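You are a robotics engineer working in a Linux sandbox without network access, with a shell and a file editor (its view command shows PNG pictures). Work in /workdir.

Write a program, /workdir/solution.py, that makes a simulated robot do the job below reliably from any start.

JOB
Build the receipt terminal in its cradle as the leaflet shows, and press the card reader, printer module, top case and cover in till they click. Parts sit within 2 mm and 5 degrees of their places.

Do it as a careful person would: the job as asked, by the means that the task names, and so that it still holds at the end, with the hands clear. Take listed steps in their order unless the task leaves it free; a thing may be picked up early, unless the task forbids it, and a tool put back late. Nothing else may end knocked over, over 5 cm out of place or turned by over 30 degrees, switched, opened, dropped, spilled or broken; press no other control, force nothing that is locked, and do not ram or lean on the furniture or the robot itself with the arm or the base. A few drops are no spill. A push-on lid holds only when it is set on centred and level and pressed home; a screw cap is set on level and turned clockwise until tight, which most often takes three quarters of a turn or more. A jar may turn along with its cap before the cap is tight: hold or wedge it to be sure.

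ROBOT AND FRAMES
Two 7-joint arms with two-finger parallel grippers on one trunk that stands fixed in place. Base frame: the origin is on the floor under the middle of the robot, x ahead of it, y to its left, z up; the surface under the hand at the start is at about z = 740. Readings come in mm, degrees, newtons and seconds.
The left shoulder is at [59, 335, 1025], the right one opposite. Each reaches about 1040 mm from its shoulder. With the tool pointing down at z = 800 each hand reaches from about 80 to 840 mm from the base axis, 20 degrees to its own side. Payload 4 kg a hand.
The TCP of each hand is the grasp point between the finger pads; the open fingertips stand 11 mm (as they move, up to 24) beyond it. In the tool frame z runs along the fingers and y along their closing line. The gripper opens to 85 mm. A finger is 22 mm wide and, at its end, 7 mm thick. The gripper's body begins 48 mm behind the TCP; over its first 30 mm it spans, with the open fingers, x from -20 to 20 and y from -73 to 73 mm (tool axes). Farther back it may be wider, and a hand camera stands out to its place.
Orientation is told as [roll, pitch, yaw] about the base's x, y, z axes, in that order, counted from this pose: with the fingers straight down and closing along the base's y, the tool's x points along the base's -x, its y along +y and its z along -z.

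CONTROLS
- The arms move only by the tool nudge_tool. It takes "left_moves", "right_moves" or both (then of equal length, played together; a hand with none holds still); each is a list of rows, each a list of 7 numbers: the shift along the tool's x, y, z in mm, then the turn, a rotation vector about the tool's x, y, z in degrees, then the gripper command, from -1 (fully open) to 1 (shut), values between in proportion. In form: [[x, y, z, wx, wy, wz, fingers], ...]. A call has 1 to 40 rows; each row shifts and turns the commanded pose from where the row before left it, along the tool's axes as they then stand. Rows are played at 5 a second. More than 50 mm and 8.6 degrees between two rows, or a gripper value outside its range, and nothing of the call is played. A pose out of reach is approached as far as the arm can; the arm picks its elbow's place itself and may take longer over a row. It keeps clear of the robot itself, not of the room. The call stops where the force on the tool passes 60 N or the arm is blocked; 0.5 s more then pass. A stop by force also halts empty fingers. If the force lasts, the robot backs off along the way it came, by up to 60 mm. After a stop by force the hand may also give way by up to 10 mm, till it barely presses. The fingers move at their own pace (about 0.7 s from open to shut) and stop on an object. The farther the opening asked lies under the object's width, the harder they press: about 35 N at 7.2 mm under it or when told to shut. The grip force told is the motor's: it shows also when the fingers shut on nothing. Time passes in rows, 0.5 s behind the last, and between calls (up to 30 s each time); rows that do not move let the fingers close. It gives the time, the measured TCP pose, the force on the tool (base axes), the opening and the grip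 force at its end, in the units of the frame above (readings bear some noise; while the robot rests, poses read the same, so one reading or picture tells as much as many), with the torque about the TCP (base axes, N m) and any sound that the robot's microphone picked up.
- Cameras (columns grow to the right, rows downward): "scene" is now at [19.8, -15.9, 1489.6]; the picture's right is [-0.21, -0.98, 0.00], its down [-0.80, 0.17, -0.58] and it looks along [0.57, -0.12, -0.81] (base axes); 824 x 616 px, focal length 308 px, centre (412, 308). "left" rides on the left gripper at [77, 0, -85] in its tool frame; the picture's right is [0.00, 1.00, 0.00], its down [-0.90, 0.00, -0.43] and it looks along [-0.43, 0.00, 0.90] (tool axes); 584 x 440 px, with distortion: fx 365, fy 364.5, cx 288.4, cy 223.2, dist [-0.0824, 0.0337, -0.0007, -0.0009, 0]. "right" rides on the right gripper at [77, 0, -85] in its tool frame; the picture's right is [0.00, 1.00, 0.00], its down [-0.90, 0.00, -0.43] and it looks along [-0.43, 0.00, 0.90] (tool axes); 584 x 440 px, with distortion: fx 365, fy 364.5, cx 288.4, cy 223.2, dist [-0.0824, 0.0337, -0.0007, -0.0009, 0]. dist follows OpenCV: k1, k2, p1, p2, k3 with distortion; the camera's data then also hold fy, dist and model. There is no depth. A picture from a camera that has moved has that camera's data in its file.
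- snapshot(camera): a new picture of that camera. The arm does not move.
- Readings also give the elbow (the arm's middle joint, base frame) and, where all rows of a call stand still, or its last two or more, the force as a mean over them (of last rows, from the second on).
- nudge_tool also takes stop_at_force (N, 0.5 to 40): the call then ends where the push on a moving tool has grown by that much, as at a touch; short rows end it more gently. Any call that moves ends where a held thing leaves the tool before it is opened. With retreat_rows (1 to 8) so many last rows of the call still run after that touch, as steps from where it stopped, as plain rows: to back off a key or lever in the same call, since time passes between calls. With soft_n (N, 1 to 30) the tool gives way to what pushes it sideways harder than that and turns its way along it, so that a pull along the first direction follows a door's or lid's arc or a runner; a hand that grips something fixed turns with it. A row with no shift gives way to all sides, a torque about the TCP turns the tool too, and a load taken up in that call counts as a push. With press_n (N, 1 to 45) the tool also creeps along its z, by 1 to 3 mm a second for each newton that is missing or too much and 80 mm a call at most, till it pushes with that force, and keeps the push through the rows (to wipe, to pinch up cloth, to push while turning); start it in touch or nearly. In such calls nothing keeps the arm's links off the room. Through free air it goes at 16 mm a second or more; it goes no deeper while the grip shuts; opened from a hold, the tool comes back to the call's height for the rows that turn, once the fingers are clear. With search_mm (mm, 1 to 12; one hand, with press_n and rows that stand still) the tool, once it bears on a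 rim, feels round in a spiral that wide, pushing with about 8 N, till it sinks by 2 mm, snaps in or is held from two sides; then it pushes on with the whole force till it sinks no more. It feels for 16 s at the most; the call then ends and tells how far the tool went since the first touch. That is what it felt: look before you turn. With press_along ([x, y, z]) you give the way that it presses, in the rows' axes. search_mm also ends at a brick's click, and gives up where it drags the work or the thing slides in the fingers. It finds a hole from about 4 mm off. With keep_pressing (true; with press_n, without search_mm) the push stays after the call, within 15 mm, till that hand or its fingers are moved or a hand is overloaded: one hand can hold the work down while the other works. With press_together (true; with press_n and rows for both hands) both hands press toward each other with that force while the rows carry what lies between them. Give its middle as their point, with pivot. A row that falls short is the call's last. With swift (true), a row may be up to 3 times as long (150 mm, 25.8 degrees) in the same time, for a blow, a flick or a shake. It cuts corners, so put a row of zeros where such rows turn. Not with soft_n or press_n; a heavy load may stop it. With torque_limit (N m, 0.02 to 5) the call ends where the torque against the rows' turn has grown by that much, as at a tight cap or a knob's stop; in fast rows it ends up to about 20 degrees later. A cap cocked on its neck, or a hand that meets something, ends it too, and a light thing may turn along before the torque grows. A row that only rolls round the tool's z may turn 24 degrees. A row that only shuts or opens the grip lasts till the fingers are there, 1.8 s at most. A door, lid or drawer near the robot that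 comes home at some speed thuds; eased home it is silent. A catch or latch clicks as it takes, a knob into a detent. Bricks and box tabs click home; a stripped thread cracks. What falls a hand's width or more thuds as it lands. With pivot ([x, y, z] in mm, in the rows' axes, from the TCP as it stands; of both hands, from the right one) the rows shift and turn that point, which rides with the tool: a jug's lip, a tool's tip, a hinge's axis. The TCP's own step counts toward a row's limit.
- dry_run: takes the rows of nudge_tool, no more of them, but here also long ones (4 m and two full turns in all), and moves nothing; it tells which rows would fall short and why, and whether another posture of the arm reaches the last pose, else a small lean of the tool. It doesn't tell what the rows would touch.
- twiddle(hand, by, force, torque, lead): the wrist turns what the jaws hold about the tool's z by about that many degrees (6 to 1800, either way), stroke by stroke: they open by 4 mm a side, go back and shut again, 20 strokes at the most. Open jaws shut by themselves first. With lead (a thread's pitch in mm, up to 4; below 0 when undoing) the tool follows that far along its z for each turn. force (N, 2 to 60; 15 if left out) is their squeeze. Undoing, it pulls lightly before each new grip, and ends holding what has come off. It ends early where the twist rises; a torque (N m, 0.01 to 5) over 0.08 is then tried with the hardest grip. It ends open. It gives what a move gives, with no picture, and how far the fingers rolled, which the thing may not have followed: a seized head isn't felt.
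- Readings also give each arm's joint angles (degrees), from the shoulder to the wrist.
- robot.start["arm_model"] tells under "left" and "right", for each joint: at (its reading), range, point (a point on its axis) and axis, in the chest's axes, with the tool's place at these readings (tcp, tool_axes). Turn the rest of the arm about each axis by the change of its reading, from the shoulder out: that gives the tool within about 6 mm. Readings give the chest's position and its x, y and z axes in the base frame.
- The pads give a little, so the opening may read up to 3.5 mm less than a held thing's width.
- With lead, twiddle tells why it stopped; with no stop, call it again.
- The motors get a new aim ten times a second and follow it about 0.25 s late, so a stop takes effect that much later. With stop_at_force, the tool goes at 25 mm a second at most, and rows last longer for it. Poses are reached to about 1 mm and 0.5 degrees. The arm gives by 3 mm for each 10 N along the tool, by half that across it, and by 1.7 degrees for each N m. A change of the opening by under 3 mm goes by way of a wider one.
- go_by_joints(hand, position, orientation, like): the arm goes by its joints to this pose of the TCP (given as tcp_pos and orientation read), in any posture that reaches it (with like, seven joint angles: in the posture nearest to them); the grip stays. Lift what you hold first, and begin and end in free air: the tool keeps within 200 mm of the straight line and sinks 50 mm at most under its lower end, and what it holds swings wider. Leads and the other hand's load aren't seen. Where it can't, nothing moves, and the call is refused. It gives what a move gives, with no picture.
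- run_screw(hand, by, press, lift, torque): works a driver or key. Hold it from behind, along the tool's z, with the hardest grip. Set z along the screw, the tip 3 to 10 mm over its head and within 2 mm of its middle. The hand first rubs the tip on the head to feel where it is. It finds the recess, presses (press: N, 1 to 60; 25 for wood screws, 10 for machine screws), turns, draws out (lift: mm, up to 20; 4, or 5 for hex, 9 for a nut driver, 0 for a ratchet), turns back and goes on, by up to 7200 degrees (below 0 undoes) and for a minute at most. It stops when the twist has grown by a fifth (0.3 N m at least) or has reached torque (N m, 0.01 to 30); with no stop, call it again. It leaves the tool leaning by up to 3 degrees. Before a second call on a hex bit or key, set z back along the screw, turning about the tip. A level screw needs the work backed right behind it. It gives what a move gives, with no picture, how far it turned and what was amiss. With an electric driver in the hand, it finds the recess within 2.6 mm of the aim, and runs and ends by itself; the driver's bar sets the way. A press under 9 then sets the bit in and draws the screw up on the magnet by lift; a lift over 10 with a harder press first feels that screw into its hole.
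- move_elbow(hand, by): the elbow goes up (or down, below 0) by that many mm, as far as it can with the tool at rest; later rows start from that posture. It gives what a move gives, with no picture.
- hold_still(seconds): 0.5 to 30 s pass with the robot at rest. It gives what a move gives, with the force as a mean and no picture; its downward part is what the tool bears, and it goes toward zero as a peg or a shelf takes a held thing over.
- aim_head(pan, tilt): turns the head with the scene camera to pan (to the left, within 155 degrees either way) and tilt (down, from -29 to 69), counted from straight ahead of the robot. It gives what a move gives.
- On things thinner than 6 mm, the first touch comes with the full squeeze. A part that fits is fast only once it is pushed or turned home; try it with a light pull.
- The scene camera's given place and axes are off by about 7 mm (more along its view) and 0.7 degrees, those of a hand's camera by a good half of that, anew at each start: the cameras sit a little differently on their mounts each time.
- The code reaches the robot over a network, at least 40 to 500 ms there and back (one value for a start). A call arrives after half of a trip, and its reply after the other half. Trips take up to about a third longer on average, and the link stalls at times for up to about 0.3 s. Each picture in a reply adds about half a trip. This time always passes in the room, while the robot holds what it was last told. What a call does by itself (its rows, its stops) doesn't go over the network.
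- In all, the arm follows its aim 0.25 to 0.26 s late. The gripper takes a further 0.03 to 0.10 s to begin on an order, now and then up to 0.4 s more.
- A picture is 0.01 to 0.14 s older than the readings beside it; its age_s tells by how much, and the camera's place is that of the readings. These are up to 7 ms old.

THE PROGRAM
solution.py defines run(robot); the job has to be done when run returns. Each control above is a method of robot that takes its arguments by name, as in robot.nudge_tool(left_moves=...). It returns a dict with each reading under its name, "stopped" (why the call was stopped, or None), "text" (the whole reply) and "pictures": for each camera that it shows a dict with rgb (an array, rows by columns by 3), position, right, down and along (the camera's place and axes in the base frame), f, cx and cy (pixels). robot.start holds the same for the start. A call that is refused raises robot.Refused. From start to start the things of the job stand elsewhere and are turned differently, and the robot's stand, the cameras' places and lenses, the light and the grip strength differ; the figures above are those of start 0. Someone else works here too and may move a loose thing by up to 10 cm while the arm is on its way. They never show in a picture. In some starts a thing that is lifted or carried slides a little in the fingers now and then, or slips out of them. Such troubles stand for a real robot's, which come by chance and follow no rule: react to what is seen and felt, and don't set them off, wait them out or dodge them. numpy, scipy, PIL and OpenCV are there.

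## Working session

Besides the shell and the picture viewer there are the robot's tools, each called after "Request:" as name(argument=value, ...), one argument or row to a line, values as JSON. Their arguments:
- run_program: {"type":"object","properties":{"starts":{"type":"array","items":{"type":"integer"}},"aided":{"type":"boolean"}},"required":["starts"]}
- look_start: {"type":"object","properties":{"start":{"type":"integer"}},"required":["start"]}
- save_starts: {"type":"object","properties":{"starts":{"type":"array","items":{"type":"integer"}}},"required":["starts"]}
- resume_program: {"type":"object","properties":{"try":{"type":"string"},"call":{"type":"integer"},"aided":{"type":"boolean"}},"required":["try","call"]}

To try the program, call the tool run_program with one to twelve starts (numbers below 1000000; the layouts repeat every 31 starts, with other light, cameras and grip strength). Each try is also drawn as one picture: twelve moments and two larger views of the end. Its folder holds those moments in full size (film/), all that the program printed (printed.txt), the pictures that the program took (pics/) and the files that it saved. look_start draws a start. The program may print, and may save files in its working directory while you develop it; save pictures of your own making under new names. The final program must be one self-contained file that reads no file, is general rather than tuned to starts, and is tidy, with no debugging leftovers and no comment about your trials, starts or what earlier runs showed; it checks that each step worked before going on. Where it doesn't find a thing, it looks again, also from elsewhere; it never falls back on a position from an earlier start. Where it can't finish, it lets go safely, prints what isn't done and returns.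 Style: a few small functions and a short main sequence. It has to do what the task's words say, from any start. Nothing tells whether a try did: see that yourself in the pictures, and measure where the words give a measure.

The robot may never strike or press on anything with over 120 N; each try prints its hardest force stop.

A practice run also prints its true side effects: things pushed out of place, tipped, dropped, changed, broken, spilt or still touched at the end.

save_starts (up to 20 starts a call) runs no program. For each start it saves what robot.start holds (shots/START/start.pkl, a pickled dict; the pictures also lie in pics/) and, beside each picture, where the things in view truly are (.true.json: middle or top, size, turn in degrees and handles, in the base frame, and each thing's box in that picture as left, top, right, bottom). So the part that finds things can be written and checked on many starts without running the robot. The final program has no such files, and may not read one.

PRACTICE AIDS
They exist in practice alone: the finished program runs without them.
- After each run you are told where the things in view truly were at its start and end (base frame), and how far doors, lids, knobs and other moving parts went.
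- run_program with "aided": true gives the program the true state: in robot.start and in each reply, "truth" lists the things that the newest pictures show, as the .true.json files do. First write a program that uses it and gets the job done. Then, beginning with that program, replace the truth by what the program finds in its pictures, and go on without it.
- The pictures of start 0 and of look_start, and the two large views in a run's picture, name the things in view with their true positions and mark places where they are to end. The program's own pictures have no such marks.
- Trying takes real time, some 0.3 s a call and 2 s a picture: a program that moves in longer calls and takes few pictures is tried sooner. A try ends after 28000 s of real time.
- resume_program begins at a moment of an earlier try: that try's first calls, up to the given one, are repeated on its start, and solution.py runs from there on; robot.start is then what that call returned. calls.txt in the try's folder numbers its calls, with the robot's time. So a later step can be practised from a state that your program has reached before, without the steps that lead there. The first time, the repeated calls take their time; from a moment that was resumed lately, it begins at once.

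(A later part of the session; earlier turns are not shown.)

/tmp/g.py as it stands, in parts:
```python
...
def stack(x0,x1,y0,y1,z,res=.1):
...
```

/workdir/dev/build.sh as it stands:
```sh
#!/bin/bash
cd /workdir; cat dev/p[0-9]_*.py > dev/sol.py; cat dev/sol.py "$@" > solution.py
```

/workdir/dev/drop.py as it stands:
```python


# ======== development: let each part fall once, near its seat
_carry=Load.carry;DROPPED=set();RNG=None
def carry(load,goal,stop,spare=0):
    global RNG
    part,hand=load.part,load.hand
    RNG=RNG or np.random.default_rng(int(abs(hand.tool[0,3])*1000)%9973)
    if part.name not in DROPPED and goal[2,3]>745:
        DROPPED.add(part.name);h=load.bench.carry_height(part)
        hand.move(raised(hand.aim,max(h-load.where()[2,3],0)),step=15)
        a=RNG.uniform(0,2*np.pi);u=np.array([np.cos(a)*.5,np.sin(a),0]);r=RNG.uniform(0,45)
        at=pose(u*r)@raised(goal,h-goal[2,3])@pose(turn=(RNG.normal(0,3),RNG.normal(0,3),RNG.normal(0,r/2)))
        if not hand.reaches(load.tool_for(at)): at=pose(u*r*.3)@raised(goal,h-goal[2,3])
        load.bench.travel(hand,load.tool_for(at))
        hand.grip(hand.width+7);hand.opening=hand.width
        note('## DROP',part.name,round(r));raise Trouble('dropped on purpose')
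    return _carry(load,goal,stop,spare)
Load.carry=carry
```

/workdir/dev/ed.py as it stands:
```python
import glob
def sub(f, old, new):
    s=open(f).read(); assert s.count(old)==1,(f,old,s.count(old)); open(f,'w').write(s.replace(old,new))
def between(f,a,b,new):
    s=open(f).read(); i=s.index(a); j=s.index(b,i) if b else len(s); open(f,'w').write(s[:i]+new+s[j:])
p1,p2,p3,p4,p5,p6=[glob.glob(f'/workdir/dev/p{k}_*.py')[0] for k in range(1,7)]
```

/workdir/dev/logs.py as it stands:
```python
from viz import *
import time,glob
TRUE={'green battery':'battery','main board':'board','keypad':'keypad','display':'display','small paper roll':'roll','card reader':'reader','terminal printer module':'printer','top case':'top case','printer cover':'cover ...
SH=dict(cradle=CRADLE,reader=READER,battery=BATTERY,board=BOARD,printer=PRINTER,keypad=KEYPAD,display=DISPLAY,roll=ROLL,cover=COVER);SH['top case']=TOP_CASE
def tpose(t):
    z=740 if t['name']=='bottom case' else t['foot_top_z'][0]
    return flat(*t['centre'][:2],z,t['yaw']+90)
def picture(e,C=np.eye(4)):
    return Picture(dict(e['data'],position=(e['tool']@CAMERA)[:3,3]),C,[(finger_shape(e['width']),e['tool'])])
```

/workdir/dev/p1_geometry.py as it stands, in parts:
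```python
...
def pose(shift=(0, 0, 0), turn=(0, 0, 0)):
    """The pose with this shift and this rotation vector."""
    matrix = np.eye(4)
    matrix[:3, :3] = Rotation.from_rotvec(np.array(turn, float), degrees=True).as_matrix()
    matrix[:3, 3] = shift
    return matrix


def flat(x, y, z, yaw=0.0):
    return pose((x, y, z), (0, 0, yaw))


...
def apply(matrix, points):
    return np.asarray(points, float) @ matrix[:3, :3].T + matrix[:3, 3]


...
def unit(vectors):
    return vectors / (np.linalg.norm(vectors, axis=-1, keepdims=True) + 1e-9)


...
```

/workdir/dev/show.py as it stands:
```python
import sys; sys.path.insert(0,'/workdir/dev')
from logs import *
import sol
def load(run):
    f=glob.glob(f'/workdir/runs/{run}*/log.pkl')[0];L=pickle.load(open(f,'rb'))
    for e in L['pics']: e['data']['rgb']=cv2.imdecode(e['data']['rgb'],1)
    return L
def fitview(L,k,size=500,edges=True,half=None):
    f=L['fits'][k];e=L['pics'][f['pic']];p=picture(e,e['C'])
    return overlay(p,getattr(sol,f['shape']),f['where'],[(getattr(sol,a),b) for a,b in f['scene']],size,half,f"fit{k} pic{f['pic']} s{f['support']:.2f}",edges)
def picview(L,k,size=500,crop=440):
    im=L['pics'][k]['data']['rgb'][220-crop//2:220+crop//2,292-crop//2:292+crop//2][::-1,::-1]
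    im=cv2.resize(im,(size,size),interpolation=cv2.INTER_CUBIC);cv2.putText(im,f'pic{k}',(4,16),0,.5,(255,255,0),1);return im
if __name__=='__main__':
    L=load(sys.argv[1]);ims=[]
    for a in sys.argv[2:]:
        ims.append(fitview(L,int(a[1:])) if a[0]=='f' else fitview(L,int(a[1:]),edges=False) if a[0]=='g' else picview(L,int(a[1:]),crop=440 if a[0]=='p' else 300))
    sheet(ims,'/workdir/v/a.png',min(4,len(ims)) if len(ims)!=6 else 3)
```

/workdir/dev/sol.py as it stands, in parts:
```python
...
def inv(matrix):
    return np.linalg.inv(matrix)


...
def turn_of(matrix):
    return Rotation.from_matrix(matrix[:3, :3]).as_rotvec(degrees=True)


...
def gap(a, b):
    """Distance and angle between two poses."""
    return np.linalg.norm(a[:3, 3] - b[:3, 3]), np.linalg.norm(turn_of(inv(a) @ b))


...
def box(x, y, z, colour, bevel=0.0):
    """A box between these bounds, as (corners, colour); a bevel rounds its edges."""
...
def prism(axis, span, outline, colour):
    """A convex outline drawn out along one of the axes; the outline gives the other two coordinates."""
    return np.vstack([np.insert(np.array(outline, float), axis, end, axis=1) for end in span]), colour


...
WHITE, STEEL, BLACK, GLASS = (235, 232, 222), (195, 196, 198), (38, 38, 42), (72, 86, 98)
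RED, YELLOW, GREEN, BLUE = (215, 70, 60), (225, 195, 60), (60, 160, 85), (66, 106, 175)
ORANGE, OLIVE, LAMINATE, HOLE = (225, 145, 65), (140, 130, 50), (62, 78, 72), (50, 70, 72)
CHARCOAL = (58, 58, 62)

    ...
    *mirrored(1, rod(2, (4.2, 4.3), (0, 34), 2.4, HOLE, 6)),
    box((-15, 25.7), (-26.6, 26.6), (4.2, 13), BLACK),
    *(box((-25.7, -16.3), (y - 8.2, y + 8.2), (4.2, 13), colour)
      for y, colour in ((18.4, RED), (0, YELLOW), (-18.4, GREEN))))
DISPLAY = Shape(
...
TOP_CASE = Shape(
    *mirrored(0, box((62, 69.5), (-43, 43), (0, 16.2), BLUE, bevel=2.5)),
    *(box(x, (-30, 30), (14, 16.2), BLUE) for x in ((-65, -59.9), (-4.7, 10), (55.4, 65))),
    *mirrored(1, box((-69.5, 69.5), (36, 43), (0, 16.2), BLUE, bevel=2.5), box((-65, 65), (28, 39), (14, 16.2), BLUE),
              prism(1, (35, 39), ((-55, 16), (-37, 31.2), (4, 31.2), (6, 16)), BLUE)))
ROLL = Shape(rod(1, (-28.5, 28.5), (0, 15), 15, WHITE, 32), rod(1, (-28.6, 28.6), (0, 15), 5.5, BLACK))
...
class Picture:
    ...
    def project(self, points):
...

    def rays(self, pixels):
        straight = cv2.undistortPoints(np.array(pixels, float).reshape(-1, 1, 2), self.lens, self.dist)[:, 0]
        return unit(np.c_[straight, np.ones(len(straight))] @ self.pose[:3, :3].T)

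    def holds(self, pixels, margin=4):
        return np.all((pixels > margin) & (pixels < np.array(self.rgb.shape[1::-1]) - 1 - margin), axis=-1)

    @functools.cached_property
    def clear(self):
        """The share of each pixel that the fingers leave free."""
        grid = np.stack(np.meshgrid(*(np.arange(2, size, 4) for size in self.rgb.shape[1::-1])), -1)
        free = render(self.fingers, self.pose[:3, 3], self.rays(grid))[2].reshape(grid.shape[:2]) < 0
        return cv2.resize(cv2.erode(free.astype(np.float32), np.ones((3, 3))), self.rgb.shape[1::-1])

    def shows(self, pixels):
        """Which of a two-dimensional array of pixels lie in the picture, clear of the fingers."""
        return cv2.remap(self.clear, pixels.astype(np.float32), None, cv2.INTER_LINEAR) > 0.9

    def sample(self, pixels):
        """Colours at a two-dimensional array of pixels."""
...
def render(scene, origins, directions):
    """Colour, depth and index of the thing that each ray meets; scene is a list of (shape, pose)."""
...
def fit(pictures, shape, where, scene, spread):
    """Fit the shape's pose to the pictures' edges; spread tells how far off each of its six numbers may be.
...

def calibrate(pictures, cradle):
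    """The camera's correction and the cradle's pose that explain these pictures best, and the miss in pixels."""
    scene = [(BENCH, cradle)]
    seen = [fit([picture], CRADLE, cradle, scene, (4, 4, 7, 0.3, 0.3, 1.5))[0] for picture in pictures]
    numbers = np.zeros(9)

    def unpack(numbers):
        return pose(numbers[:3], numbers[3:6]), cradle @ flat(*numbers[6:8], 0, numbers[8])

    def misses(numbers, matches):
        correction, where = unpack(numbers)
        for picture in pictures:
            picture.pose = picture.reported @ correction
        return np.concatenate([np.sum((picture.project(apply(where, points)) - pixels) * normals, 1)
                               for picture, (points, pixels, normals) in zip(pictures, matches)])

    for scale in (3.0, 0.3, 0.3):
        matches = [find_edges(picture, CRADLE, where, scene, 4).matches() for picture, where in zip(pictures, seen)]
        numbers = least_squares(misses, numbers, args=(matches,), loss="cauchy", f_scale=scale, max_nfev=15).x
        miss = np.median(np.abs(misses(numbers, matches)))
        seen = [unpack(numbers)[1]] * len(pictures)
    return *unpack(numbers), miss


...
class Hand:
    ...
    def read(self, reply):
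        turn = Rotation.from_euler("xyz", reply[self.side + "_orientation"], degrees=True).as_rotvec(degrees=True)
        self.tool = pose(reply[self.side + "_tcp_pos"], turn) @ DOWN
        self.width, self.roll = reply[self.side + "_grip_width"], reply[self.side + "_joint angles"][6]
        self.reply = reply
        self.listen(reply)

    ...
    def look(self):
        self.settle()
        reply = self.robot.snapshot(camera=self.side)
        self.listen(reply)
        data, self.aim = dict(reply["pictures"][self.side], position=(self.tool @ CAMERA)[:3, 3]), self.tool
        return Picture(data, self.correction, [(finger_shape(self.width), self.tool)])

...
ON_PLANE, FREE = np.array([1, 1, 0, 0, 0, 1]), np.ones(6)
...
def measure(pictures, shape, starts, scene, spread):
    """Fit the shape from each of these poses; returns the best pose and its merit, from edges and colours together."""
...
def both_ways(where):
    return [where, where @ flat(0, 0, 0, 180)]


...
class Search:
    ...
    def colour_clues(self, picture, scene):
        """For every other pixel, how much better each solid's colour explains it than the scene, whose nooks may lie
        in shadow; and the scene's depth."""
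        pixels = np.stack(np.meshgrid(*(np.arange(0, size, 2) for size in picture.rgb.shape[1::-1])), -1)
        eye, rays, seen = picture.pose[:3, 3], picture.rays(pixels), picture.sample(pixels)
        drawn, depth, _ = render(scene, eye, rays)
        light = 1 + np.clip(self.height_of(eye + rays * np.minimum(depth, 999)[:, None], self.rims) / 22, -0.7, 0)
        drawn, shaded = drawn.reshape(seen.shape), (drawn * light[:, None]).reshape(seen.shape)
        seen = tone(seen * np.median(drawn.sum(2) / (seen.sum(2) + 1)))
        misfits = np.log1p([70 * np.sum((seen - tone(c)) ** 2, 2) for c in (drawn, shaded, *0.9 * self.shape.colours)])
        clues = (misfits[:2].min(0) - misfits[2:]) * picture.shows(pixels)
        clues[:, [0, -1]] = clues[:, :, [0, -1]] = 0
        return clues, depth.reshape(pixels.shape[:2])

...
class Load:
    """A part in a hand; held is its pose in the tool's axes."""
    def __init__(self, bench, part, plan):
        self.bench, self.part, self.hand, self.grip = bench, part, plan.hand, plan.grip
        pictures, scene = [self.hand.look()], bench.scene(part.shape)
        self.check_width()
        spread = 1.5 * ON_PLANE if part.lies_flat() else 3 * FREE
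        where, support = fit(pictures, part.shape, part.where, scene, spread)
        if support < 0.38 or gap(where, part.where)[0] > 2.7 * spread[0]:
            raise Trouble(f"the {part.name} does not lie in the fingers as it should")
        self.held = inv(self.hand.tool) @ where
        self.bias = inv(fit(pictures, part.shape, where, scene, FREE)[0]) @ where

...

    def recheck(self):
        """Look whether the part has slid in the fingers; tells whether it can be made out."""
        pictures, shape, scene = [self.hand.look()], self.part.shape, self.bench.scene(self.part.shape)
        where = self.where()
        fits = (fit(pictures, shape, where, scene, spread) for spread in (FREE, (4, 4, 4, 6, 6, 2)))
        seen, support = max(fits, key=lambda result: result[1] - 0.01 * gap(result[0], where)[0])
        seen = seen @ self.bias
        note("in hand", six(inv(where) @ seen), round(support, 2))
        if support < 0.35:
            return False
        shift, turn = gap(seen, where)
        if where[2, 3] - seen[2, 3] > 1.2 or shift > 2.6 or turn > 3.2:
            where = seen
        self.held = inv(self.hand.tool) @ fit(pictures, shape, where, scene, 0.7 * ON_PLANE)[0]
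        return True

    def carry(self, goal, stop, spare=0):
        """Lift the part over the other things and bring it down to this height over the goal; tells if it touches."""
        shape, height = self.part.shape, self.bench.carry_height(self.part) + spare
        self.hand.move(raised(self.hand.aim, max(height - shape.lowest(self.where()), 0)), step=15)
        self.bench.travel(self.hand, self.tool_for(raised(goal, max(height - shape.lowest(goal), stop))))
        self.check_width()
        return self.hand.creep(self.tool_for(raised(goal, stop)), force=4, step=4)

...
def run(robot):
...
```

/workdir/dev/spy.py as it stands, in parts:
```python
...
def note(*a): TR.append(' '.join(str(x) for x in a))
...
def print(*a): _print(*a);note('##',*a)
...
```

View /workdir/v/a.png

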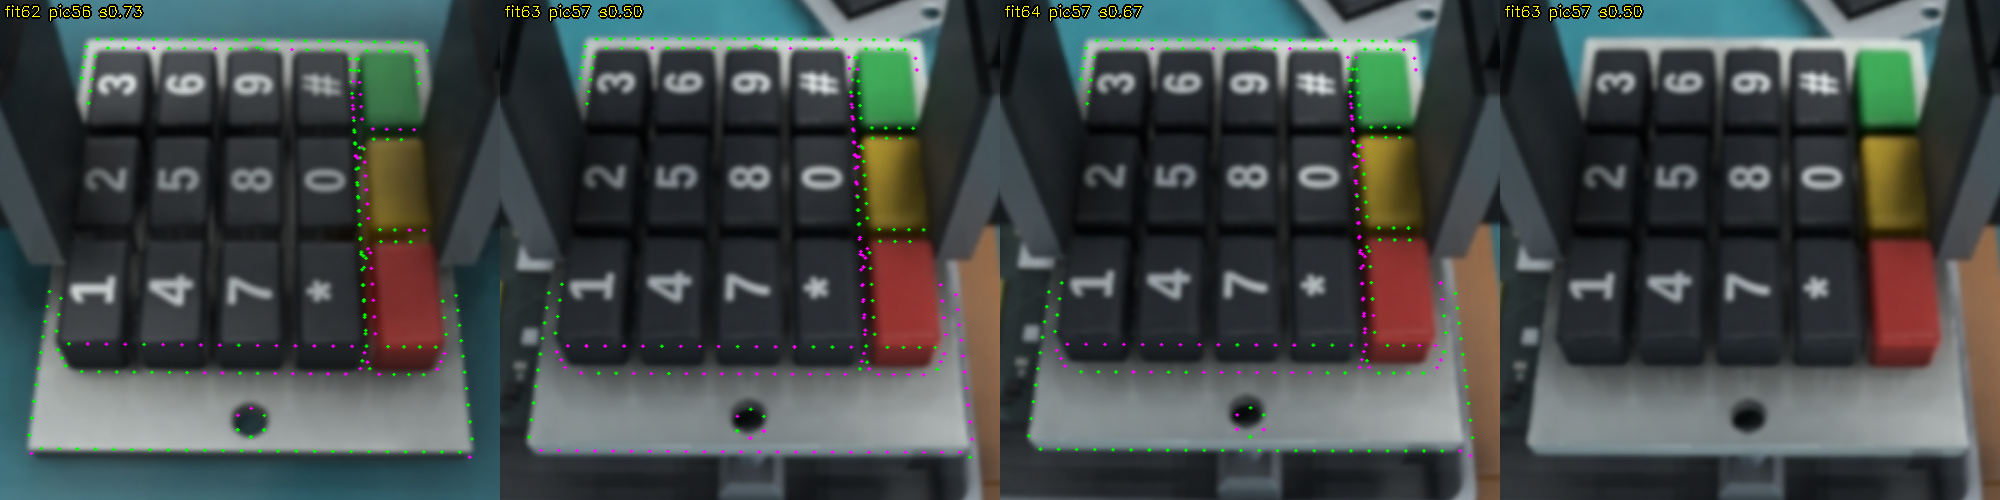

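```bash
cd /workdir; cat > dev/t_hand.py <<'E'
import sys,os; os.environ['OMP_NUM_THREADS']='1';os.environ['OPENBLAS_NUM_THREADS']='1';sys.path.insert(0,'/workdir/dev')
from show import *
from sol import *
from multiprocessing import Pool
cv2.setNumThreads(1);np.set_printoptions(suppress=True,precision=2,linewidth=200)
def six(T): return np.r_[T[:3,3],turn_of(T)]
def one(run):
    L=load(run);F=L['fits'];out=[]
    for k,f in enumerate(F):
        if f['shape'] not in sys.argv[1:]: continue
        S=getattr(sol,f['shape']);sc=lambda f:[(getattr(sol,a),b) for a,b in f['scene']];pic=lambda i:picture(L['pics'][i],L['pics'][i]['C'])
        if np.array_equal(f['spread'],1.5*ON_PLANE) and k+3<len(F) and np.array_equal(F[k+3]['spread'],(4,4,4,6,6,2)):
            p,q=pic(f['pic']),pic(F[k+2]['pic']);T0,T1=L['pics'][f['pic']]['tool'],L['pics'][F[k+2]['pic']]['tool']
            w,s=fit([p],S,f['start'],sc(f),f['spread']);b=inv(fit([p],S,w,sc(f),FREE)[0])@w;w1=T1@inv(T0)@w
            fs=[fit([q],S,w1,sc(F[k+2]),sp) for sp in (FREE,(4,4,4,6,6,2))];seen,s1=max(fs,key=lambda r:r[1]-.01*gap(r[0],w1)[0])
            out.append((f['shape'],run,s,s1,*six(inv(w1)@seen@b),*six(inv(w1)@fit([q],S,w1,sc(F[k+2]),.7*ON_PLANE)[0])[[0,1,5]]))
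        if np.array_equal(f['spread'],(4,4,0,0,0,4)) and f['support']>.65 and np.array_equal(F[k+1]['spread'],f['spread']):
            P=[pic(f['pic']),pic(f['pic']+1)];m=[measure(P,S,[w],sc(f),2*ON_PLANE)[1] for w in both_ways(f['where'])];out.append((f['shape']+'m',run,*m))
    return out
R=sum(Pool(2).map(one,[os.path.basename(d) for d in sorted(glob.glob('/workdir/runs/02[29]_*'))]),[])
for n in sys.argv[1:]:
    A=np.array([r[2:] for r in R if r[0]==n]);print(n,len(A),'\nmed',np.median(A,0),'\nmad',1.48*np.median(abs(A-np.median(A,0)),0),'\nmin',A.min(0),'\nmax',A.max(0))
    A=np.array([r[2:] for r in R if r[0]==n+'m']);print('merit',len(A),np.percentile(A[:,0],[0,50,100]),'margin',np.percentile(A[:,0]-A[:,1],[0,10,50]))
E
python dev/t_hand.py KEYPAD TOP_CASE
PYTHONPATH=dev python - <<'E'
from ed import *
sub(p1,"""    box((-15, 25.7), (-26.6, 26.6), (4.2, 13), BLACK),
""","""    box((-15, 25.7), (-26.6, 26.6), (4.2, 13), BLACK),
    box((-25, -15), (-26, 26), (4.2, 11), BLACK),
""")
sub(p1,"""              prism(1, (35, 39), ((-55""","""              box((-62, 62), (35.6, 36), (0, 14), SHADOW),
              prism(1, (35, 39), ((-55""")
sub(p1,"(0, 16.2), BLUE, bevel=2.5)),\n    *(box","(0, 16.2), BLUE, bevel=2.5), box((61.6, 62), (-36, 36), (0, 14), SHADOW)),\n    *(box")
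sub(p1,"CHARCOAL = (58, 58, 62)","CHARCOAL, SHADOW = (58, 58, 62), (25, 40, 60)")
E
bash dev/build.sh dev/spy.py; python dev/t_hand.py KEYPAD TOP_CASE
```

```text
KEYPAD 21 
med [ 0.72  0.67 -0.08  0.19  0.07  0.12 -0.   -0.   -0.02  0.07 -0.02] 
mad [0.03 0.06 0.15 0.19 0.27 0.37 0.25 0.1  0.11 0.26 0.06] 
min [ 0.63  0.62 -0.56 -0.33 -0.42 -0.54 -0.61 -0.17 -0.55 -0.47 -0.24] 
max [0.83 0.79 0.39 2.59 2.23 0.73 0.58 0.47 0.41 2.88 0.15]
merit 22 [0.82 0.87 0.88] margin [0.14 0.15 0.17]
TOP_CASE 22 
med [ 0.59  0.7  -0.02 -0.03  0.03 -0.16 -0.    0.    0.02  0.01  0.  ] 
mad [0.05 0.04 0.24 0.09 0.14 0.19 0.11 0.05 0.19 0.14 0.07] 
min [ 0.44  0.65 -1.12 -0.24 -6.03 -0.37 -0.21 -0.08 -1.39 -1.6  -0.2 ] 
max [0.66 0.81 0.46 0.51 0.3  0.34 2.28 0.27 0.26 0.46 0.08]
merit 23 [0.6  0.65 0.68] margin [0.2  0.22 0.23]
KEYPAD 21 
med [ 0.75  0.76 -0.09  0.22  0.15  0.1  -0.16  0.03 -0.02  0.07 -0.01] 
mad [0.04 0.06 0.18 0.24 0.27 0.26 0.14 0.07 0.11 0.24 0.08] 
min [ 0.67  0.67 -0.57 -0.31 -2.56 -0.5  -0.76 -0.26 -0.57 -0.46 -0.14] 
max [0.85 0.83 0.35 1.93 2.18 0.7  0.5  0.42 0.39 2.88 0.14]
merit 22 [0.83 0.87 0.89] margin [0.13 0.14 0.16]
TOP_CASE 22 
med [ 0.63  0.7  -0.02 -0.04  0.01 -0.19  0.    0.    0.02  0.    0.  ] 
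mad [0.05 0.04 0.28 0.1  0.13 0.22 0.11 0.06 0.17 0.13 0.06] 
min [ 0.48  0.65 -1.12 -0.25 -6.03 -0.45 -0.22 -0.07 -1.31 -1.59 -0.18] 
max [0.71 0.84 0.47 0.51 0.31 0.37 2.27 0.27 0.33 0.46 0.08]
merit 23 [0.62 0.67 0.69] margin [0.22 0.23 0.25]
```

```bash
cd /workdir; python - <<'E'
s=open('dev/t_hand.py').read()
i=s.index("            out.append((f['shape'],run");j=s.index("R=sum(")
s=s[:i]+"""            pts=marks(p,S,w,sc(f));ref=detail(p,apply(w,pts));pl=fit([q],S,w1,sc(F[k+2]),.7*ON_PLANE)[0]
            n=[ref@detail(q,apply(c,pts)) for c in (w1,seen@b,pl,w1@flat(1,0,0),w1@flat(0,1,0))]
            out.append((f['shape'],run,len(pts),*n,*six(inv(w1)@seen@b),*six(inv(w1)@pl)[[0,1,5]]))
    return out
def marks(p,S,w,sc):
    px=np.stack(np.meshgrid(*(np.arange(0,s,3) for s in p.rgb.shape[1::-1])),-1);r=p.rays(px)
    _,d,i=render([(S,w),*sc,*p.fingers],p.pose[:3,3],r);ok=cv2.erode((i==0).reshape(px.shape[:2]).astype(np.uint8),np.ones((5,5))).ravel()>0
    return apply(inv(w),p.pose[:3,3]+r[ok]*d[ok,None])
def detail(p,X):
    g=np.log(p.rgb.mean(2)+20);g=g-cv2.GaussianBlur(g,(0,0),2.5)
    return unit(cv2.remap(g,p.project(X)[None].astype(np.float32),None,cv2.INTER_LINEAR)[0])
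R=sum(Pool(2).map(one,[os.path.basename(d) for d in sorted(glob.glob('/workdir/runs/02[29]_*'))]),[])
for n in sys.argv[1:]:
    A=np.array([r[2:] for r in R if r[0]==n]);print(n,len(A),'med',np.median(A,0))
    for r in R:
        if r[0]==n and (max(map(abs,r[8:]))>1.2 or r[3]<.7 and n!='ROLL'): print('   ',r[1][-7:],np.array(r[3:]))
"""
open('dev/t_ncc.py','w').write(s)
E
python dev/t_ncc.py READER BATTERY BOARD PRINTER KEYPAD DISPLAY TOP_CASE ROLL COVER
```

```text
READER 30 med [706.     0.84   0.89   0.87   0.     0.57   0.02   0.08   0.08   0.23  -0.09  -0.    -0.03  -0.15  -0.05]
    start63 [ 0.86  0.86  0.86 -0.09  0.74  0.1   0.19 -0.48  1.89 -1.01 -0.12 -0.05 -0.19 -0.05]
    start67 [ 0.58  0.84  0.81 -0.07  0.31 -0.25 -0.27 -0.26  0.29  0.04 -0.14 -0.2  -0.4  -0.13]
    start68 [ 0.6   0.8   0.79 -0.19  0.38 -0.09 -0.24  0.19  0.1  -0.12 -0.07 -0.09 -0.62 -0.13]
    start72 [ 0.32  0.83  0.72  0.08  0.55  0.33  0.38 -0.36  0.45 -0.14  0.13  0.28  0.3   0.  ]
    start78 [ 0.68  0.79  0.8   0.03  0.47 -0.46  0.34  0.25 -0.13 -0.14 -0.18 -0.46  0.18 -0.13]
BATTERY 23 med [1659.      0.92    0.96    0.97    0.47    0.13   -0.18    0.09   -0.26    0.26    0.38   -0.05   -0.     -0.02   -0.03]
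    start62 [ 0.16  0.86  0.18  0.13  0.   -0.73 -0.65 -7.57 -1.45  7.43 -0.73 -1.5   0.48  0.23]
    start65 [ 0.63  0.88  0.91  0.48  0.12  0.65  0.16 -0.4   1.41 -0.02  0.3   0.36 -0.32  0.05]
    start66 [ 0.94  0.84  0.95  0.58  0.01  0.89 -0.46 -0.95 -1.31  0.08 -0.36  0.19 -0.02 -0.06]
    start70 [ 0.77  0.96  0.97  0.6   0.21  0.62  0.27 -0.13  1.57 -0.23 -0.03  0.39 -0.21 -0.12]
    start71 [ 0.95  0.94  0.97  0.38  0.12 -1.44  0.15 -1.13  0.22  1.33 -0.11 -0.1   0.03 -0.12]
    start76 [ 0.65  0.93  0.95  0.53  0.13  0.29  0.26 -0.17  1.85  0.4  -0.13  0.26 -0.3  -0.13]
    start77 [ 0.67  0.97  0.97  0.18  0.3  -0.23  0.44 -0.26  0.37  0.47 -0.08 -0.13  0.35 -0.06]
    start79 [ 0.62  0.97  0.98  0.17  0.15  0.45 -0.23 -0.55  0.34 -0.28 -0.13 -0.13 -0.32 -0.02]
    start82 [ 0.95  0.94  0.98  0.42  0.2  -1.11 -0.01 -0.89  0.23  1.73 -0.02 -0.   -0.11  0.  ]
    start85 [ 0.91  0.96  0.96  0.34 -0.01 -1.22 -0.23 -0.89 -0.45  2.43  0.01 -0.2  -0.15 -0.15]
BOARD 22 med [5327.      0.95    0.96    0.98    0.25    0.45    0.01    0.03    0.15    0.01   -0.08   -0.05   -0.04    0.01   -0.  ]
PRINTER 26 med [2759.      0.85    0.86    0.86    0.1     0.57    0.05   -0.01   -0.06    0.03   -0.05    0.01    0.03   -0.03    0.03]
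    start71 [ 0.62  0.74  0.76  0.1   0.51  0.25  0.2  -0.14  0.03 -0.39  0.03  0.27  0.2   0.09]
    start76 [-0.12  0.79  0.06 -0.   -0.23  1.92 -0.3  -1.36 -0.26 -3.71 -0.02  1.23 -0.31 -0.03]
    start78 [ 0.53  0.8   0.8  -0.15  0.29 -0.27 -0.34 -0.06 -0.43 -0.21 -0.12 -0.4  -0.23 -0.15]
    start79 [ 0.27  0.9   0.92  0.02 -0.08 -0.31  0.   -0.28  0.28 -0.6   0.   -0.67 -0.1   0.02]
KEYPAD 21 med [2696.      0.86    0.86    0.89    0.29    0.29   -0.09    0.22    0.15    0.1    -0.16    0.03   -0.02    0.07   -0.01]
    start62 [-0.05  0.88  0.53 -0.21  0.13 -0.02  0.32 -2.56 -0.29 -0.66 -0.26 -0.57  2.88  0.06]
    start74 [ 0.87  0.45  0.86  0.41  0.27 -0.09  1.7   1.68 -0.5  -0.4   0.42  0.03 -0.35  0.03]
    start82 [ 0.68  0.85  0.84  0.25  0.65  0.06  0.31 -0.21  0.1  -0.16  0.07  0.05  0.52 -0.04]
    start83 [ 0.81  0.5   0.83  0.33  0.33 -0.5   1.93  2.18  0.25  0.5   0.03  0.05 -0.35 -0.14]
DISPLAY 23 med [3098.      0.76    0.82    0.82    0.15    0.39    0.07   -0.06   -0.1    -0.02   -0.21    0.06    0.02   -0.06    0.1 ]
    start62 [ 0.67  0.82  0.82 -0.09  0.34 -0.14 -0.09 -0.18 -0.17 -0.36  0.13 -0.35 -0.08  0.15]
    start63 [ 0.6   0.74  0.75 -0.02  0.26 -0.21 -0.05 -0.19 -0.04 -0.13 -0.06 -0.36 -0.03 -0.1 ]
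    start66 [ 0.63  0.87  0.85  0.32  0.47  0.17  0.34 -0.24  0.32 -0.01  0.11  0.18  0.37 -0.01]
    start68 [ 0.69  0.82  0.82  0.05  0.39 -0.17 -0.18 -0.2   0.07 -0.21  0.16 -0.36 -0.18  0.1 ]
    start71 [ 0.58  0.75  0.65 -0.01  0.38  0.26 -0.14 -0.89 -0.53 -0.49  0.05 -0.47 -0.15  0.31]
    start72 [ 0.59  0.69  0.69  0.11  0.31  0.09 -0.29 -0.   -0.15 -0.05 -0.06  0.13 -0.27  0.01]
    start76 [ 0.68  0.74  0.73  0.51  0.17  0.15 -0.03  0.15 -0.05 -0.43  0.08  0.23 -0.03  0.11]
    start78 [ 0.56  0.77  0.77 -0.15  0.29 -0.14 -0.26 -0.21 -0.08 -0.35  0.1  -0.33 -0.24  0.11]
    start79 [ 0.5   0.82  0.79 -0.1   0.23 -0.38 -0.32 -0.35 -0.09 -0.14  0.16 -0.65 -0.31  0.24]
TOP_CASE 22 med [4012.      0.61    0.67    0.63    0.39    0.24   -0.02   -0.04    0.01   -0.19    0.      0.      0.02    0.      0.  ]
    start62 [-0.2   0.75  0.23 -0.24 -0.09 -1.12  0.23 -6.03  0.37  2.27  0.27 -1.31 -1.59 -0.18]
    start64 [ 0.62  0.66  0.65  0.62  0.42  0.22  0.04  0.19 -0.25 -0.13 -0.05  0.07  0.19 -0.08]
    start66 [ 0.6   0.61  0.63  0.45  0.25  0.31 -0.25  0.04 -0.29 -0.09 -0.05  0.24 -0.23 -0.03]
    start68 [ 0.61  0.87  0.39  0.22  0.01 -0.26  0.15  0.31  0.05  0.16 -0.02 -0.9   0.22  0.04]
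    start68 [ 0.58  0.55  0.57  0.48  0.09  0.07 -0.04  0.01  0.06 -0.01 -0.06  0.03 -0.06 -0.07]
    start70 [ 0.56  0.57  0.57  0.44  0.22  0.18  0.06  0.1  -0.33 -0.11  0.09  0.14  0.07  0.05]
    start71 [ 0.59  0.56  0.6   0.28  0.29 -0.04 -0.17 -0.01 -0.44  0.05 -0.07 -0.02 -0.11 -0.05]
    start72 [ 0.26  0.58  0.52  0.3   0.3   0.47  0.51  0.22  0.19 -0.22 -0.01  0.33  0.43 -0.04]
    start74 [ 0.49  0.48  0.47  0.48  0.16  0.03 -0.06  0.09 -0.34  0.05  0.03  0.05  0.02  0.04]
    start76 [ 0.43  0.59  0.53  0.54  0.13  0.29 -0.19  0.11 -0.21 -0.16 -0.02  0.21 -0.18 -0.02]
    start77 [ 0.62  0.64  0.63  0.39  0.18 -0.01 -0.09 -0.04 -0.17 -0.01 -0.04 -0.03 -0.03  0.  ]
    start78 [ 0.51  0.64  0.62  0.3   0.34 -0.31  0.12 -0.09 -0.22  0.08  0.01 -0.4   0.19  0.08]
    start79 [ 0.23  0.76  0.59  0.04 -0.07 -0.67 -0.05 -0.45 -0.45  0.35 -0.02 -1.07  0.23 -0.02]
    start81 [ 0.68  0.81  0.81  0.39  0.55 -0.19  0.48 -0.03  0.11  0.01  0.08 -0.15  0.46  0.06]
    start83 [ 0.51  0.61  0.55  0.59  0.24  0.24 -0.04  0.23 -0.33 -0.08 -0.04  0.16 -0.02 -0.04]
    start84 [ 0.64  0.68  0.67  0.45  0.3  -0.03  0.08 -0.06 -0.32  0.01  0.06 -0.09  0.21  0.03]
    start85 [ 0.68  0.72  0.69  0.6   0.29  0.22 -0.02  0.09 -0.28 -0.11  0.03  0.12  0.03  0.03]
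ROLL 24 med [1173.      0.23    0.2     0.21    0.18    0.16   -0.08    0.07    0.08    0.05    0.      0.08   -0.17    0.03    0.07]
    start67 [ 0.07  0.05  0.05  0.04  0.06  3.77 -1.38  0.98 -0.13 -0.    0.21  0.41 -0.08 -0.24]
    start71 [ 0.28  0.38  0.35  0.08  0.27 -0.13 -0.09 -1.01 -0.09  0.    0.08 -1.4   0.24  0.12]
    start74 [ 0.18  0.07  0.16  0.18  0.13 -4.54 -0.34  5.    1.71 -0.    1.7  -0.15  0.25  0.28]
COVER 24 med [2761.      0.95    0.97    0.97    0.17    0.91    0.05   -0.01    0.05   -0.01    0.03   -0.01    0.02    0.01   -0.02]
    start81 [-0.15  0.97  0.92 -0.54 -0.14  0.45 -0.02 -3.03  0.34 -0.48 -0.02 -1.39  0.85 -0.17]
```

```bash
cd /workdir; for r in 029_start74 022_start67; do bash dev/sum.sh $r | grep ^paper; grep "plan paper" -A24 runs/$r/trace.txt | grep "fit\|in hand" | cut -c1-130; done
```

```text
paper l12  SLID(-4.5,-0.3,5.0,1.7,-0.0,1.7 s0.89) L(-1.8,-1.3,6.1) SLID(3.7,0.4,-4.2,-0.9,0.0,-0.4 s1.0) L(0.5,0.3,1.4) I(-0.0,0.6,0.9 t0.5 s0.9 c0.8,0.9)
   fit 92 pic 74 ROLL [ 0.19  0.05  0.    0.    0.   -0.08] s 1.0
   fit 93 pic 75 ROLL [ 0.81  0.39  0.    0.    0.   -0.25] s 0.6
   fit 94 pic 75 ROLL [-0.62  0.11  0.46 -0.02  0.   -0.11] s 0.6
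   fit 95 pic 76 ROLL [-0.82  0.21  0.72 -0.14  0.    0.21] s 0.75
   fit 96 pic 76 ROLL [-5.17 -0.26  5.46  1.69  0.    1.59] s 0.89
in hand [-4.54 -0.34  5.    1.71 -0.    1.7 ] 0.89
   fit 97 pic 76 ROLL [-0.15  0.22  0.   -0.   -0.    0.07] s 0.88
paper l38 STAGE [0. 0. 9.] 1 [-23. -19. 0.] [15. -26. 0.] [404.74 10.12 740. -0. -0. -150. ] SLID(3.8,-1.4,1.0,-0.1,-0.0,0.2 s1.0)
paper r0  L(-0.4,-0.0,1.0) I(-0.1,-0.1,0.5 t0.3 s0.93 c0.2,-0.3)
   fit 78 pic 72 ROLL [ 0.19 -0.4   0.    0.    0.   -0.04] s 1.0
   fit 79 pic 73 ROLL [-2.42  1.12  0.    0.    0.   -0.07] s 0.5
   fit 80 pic 73 ROLL [-0.21  0.29 -0.02  0.03 -0.   -0.04] s 0.51
   fit 81 pic 74 ROLL [ 2.36 -0.88  0.54 -0.05 -0.   -0.05] s 0.98
   fit 82 pic 74 ROLL [ 3.56 -1.09  0.96 -0.09 -0.    0.18] s 1.0
in hand [ 3.77 -1.38  0.98 -0.13 -0.    0.21] 1.0
   fit 83 pic 74 ROLL [-0.14  0.18  0.    0.   -0.    0.05] s 1.0
   fit 86 pic 77 ROLL [-0.38 -0.04  0.    0.    0.    0.04] s 0.96
   fit 87 pic 78 ROLL [-0.43 -0.55  0.    0.    0.   -0.07] s 0.95
   fit 88 pic 78 ROLL [ 0.85  0.21  1.07 -0.04  0.    0.02] s 1.0
   fit 89 pic 79 ROLL [ 1.    0.14  1.45 -0.08 -0.    0.02] s 0.96
   fit 90 pic 79 ROLL [ 1.43  0.26  2.01 -0.31  0.    0.19] s 0.96
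in hand [ 0.16 -0.07  0.38 -0.04 -0.   -0.  ] 0.96
   fit 91 pic 79 ROLL [ 0.11 -0.11  0.   -0.    0.    0.02] s 0.94
```

```bash
cd /workdir; PYTHONPATH=dev python - <<'E'
from ed import *
sub(p2,"""    @functools.cached_property
    def clear(self):
        \"\"\"The share of each pixel that the fingers leave free.\"\"\"
        grid = np.stack(np.meshgrid(*(np.arange(2, size, 4) for size in self.rgb.shape[1::-1])), -1)
""","""    def grid(self, step, first=0):
        return np.stack(np.meshgrid(*(np.arange(first, size, step) for size in self.rgb.shape[1::-1])), -1)

    @functools.cached_property
    def clear(self):
        \"\"\"The share of each pixel that the fingers leave free.\"\"\"
        grid = self.grid(4, 2)
""")
sub(p4,"""        pixels = np.stack(np.meshgrid(*(np.arange(0, size, 2) for size in picture.rgb.shape[1::-1])), -1)
""","""        pixels = picture.grid(2)
""")
sub(p2,"""def calibrate(pictures""",'''class Markings:
    """The fine pattern that a picture shows on a shape, kept to know it again."""

    def __init__(self, picture, shape, where):
        grid, eye = picture.grid(3), picture.pose[:3, 3]
        rays = picture.rays(grid)
        _, depth, index = render([(shape, where), *picture.fingers], eye, rays)
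        inner = cv2.erode(np.uint8(index == 0).reshape(grid.shape[:2]), np.ones((5, 5))).ravel() > 0
        self.points = np.vstack([shape.middle, apply(inv(where), eye + rays[inner] * depth[inner, None])])
        self.pattern = self.read(picture, where)

    def read(self, picture, where):
        grey, pixels = np.log(picture.rgb.mean(2) + 20), np.float32(picture.project(apply(where, self.points))[None])
        return unit(cv2.remap(grey - cv2.GaussianBlur(grey, (0, 0), 2.5), pixels, None, cv2.INTER_LINEAR)[0])

    def match(self, picture, where):
        return self.pattern @ self.read(picture, where)


def calibrate(pictures''')
sub(p6,"""        self.held = inv(self.hand.tool) @ where
        self.bias""","""        self.held = self.taken = inv(self.hand.tool) @ where
        self.markings = Markings(pictures[0], part.shape, where)
        self.bias""")
between(p6,"    def recheck(self):","    def carry(self",'''    def credit(self, picture, where, support):
        """How credible this pose is, by its edges and markings; a part does not slide upward."""
        rise = where[2, 3] - (self.hand.tool @ self.taken)[2, 3]
        return support + self.markings.match(picture, where) - 0.06 * max(rise - 1, 0)

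    def recheck(self):
        """Look whether the part has slid in the fingers; tells whether it can be made out."""
        picture, shape, scene = self.hand.look(), self.part.shape, self.bench.scene(self.part.shape)
        where = self.where()
        fits = [fit([picture], shape, where, scene, spread) for spread in (FREE, (4, 4, 4, 6, 6, 2))]
        seen, support = max(((seen @ self.bias, support) for seen, support in fits),
                            key=lambda result: self.credit(picture, *result))
        note("in hand", six(inv(where) @ seen), round(support, 2))
        if support < 0.35:
            return False
        shift, turn = gap(seen, where)
        slid = where[2, 3] - seen[2, 3] > 1.2 or shift > 2.6 or turn > 3.2
        fits = [fit([picture], shape, start, scene, 0.7 * ON_PLANE) for start in (where, seen)[:1 + slid]]
        self.held = inv(self.hand.tool) @ max(fits, key=lambda result: self.credit(picture, *result))[0]
        note("   held", six(inv(where) @ self.where()), [round(self.credit(picture, *result), 2) for result in fits])
        return True

''')
E
bash dev/build.sh dev/spy.py; cat > dev/t_recheck.py <<'E'
import sys,os; os.environ['OMP_NUM_THREADS']='1';os.environ['OPENBLAS_NUM_THREADS']='1';sys.path.insert(0,'/workdir/dev')
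from show import *
from sol import *
from multiprocessing import Pool
from types import SimpleNamespace as NS
cv2.setNumThreads(1);np.set_printoptions(suppress=True,precision=2,linewidth=200)
def six(T): return np.r_[T[:3,3],turn_of(T)]
N=[];sol.six=six;sol.note=lambda *a:N.append(a)
def one(run):
    L=load(run);F=L['fits'];out=[]
    for k,f in enumerate(F):
        S=getattr(sol,f['shape']);sc=lambda f:[(getattr(sol,a),b) for a,b in f['scene']];pic=lambda i:picture(L['pics'][i],L['pics'][i]['C'])
        if np.array_equal(f['spread'],1.5*ON_PLANE) and k+3<len(F) and np.array_equal(F[k+3]['spread'],(4,4,4,6,6,2)):
            p,q=pic(f['pic']),pic(F[k+2]['pic']);T0,T1=L['pics'][f['pic']]['tool'],L['pics'][F[k+2]['pic']]['tool']
            h=NS(look=lambda:p,tool=T0,holds_something=lambda:True,width=5);b=NS(scene=lambda s:sc(f));part=NS(shape=S,where=f['start'],lies_flat=lambda:True,name='')
            ld=Load(b,part,NS(hand=h,grip=NS(width=5)));h.look=lambda:q;h.tool=T1;b.scene=lambda s:sc(F[k+2]);ld.recheck()
            if len(N[-1][2])>1 or max(abs(N[-1][1]))>1.2: out.append(f"{run[-7:]} {f['shape']} {N[-2][1]} -> {N[-1][1]} {np.array(N[-1][2])}")
    return out
print('\n'.join(sum(Pool(2).map(one,[os.path.basename(d) for d in sorted(glob.glob('/workdir/runs/02[2489]_*'))]),[])))
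E
python dev/t_recheck.py
```

```text
start62 BATTERY [-0.73 -0.65 -7.57 -1.45  7.43 -0.73] -> [-0.68 -0.68 -7.57 -1.44  7.44 -0.7 ] [0.66 1.7 ]
start62 KEYPAD [ 0.    0.23 -2.69 -0.35 -0.77 -0.23] -> [-0.01  0.23 -2.69 -0.35 -0.77 -0.23] [1.27 1.63]
start62 TOP_CASE [-1.12  0.23 -6.03  0.37  2.27  0.27] -> [-1.06  0.21 -6.03  0.37  2.27  0.26] [0.46 1.47]
start67 ROLL [ 3.77 -1.38  0.98 -0.13 -0.    0.21] -> [ 3.64 -1.19  0.98 -0.13  0.    0.27] [0.57 1.05]
start71 ROLL [-0.13 -0.09 -1.01 -0.09  0.    0.08] -> [-1.4   0.24  0.   -0.    0.    0.12] [1.15]
start69 TOP_CASE [-0.54 -0.08 -5.3  -0.1   1.77 -0.23] -> [-0.54 -0.06 -5.3  -0.1   1.77 -0.23] [0.43 1.43]
start73 READER [-0.09 -0.09 -1.45  0.08 -0.28  0.08] -> [-0.07 -0.13 -1.45  0.08 -0.28  0.11] [1.83 1.86]
start73 BOARD [ 0.33 -0.11 -6.92 -0.83 -0.7   0.13] -> [ 0.33 -0.09 -6.92 -0.83 -0.7   0.15] [0.34 1.66]
_start5 ROLL [ 3.1   1.39  0.58  0.11  0.   -0.36] -> [ 3.08  1.43  0.58  0.11  0.   -0.33] [0.53 1.03]
_start5 COVER [ 0.52  0.13 -4.23 -1.76 -0.18 -0.06] -> [ 0.52 -0.13 -4.22 -1.76 -0.19 -0.14] [1.41 1.68]
start62 BOARD [ 0.09 -0.14 -4.12  0.22 -0.03 -0.17] -> [ 0.1  -0.13 -4.12  0.22 -0.03 -0.15] [0.41 1.58]
start62 ROLL [-0.77 -0.08 -2.07 -0.09  0.   -0.13] -> [-1.15 -0.54 -2.07 -0.09 -0.   -0.17] [0.92 1.04]
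start76 PRINTER [ 1.92 -0.3  -1.36 -0.26 -3.71 -0.02] -> [ 1.87 -0.29 -1.37 -0.26 -3.71 -0.02] [0.52 1.51]
start81 COVER [ 0.45 -0.02 -3.03  0.34 -0.48 -0.02] -> [ 0.41  0.07 -3.03  0.34 -0.48 -0.03] [1.63 1.74]
```

```bash
cd /workdir; bash dev/build.sh dev/spy.py dev/drop.py
```

```text
(no output)
```

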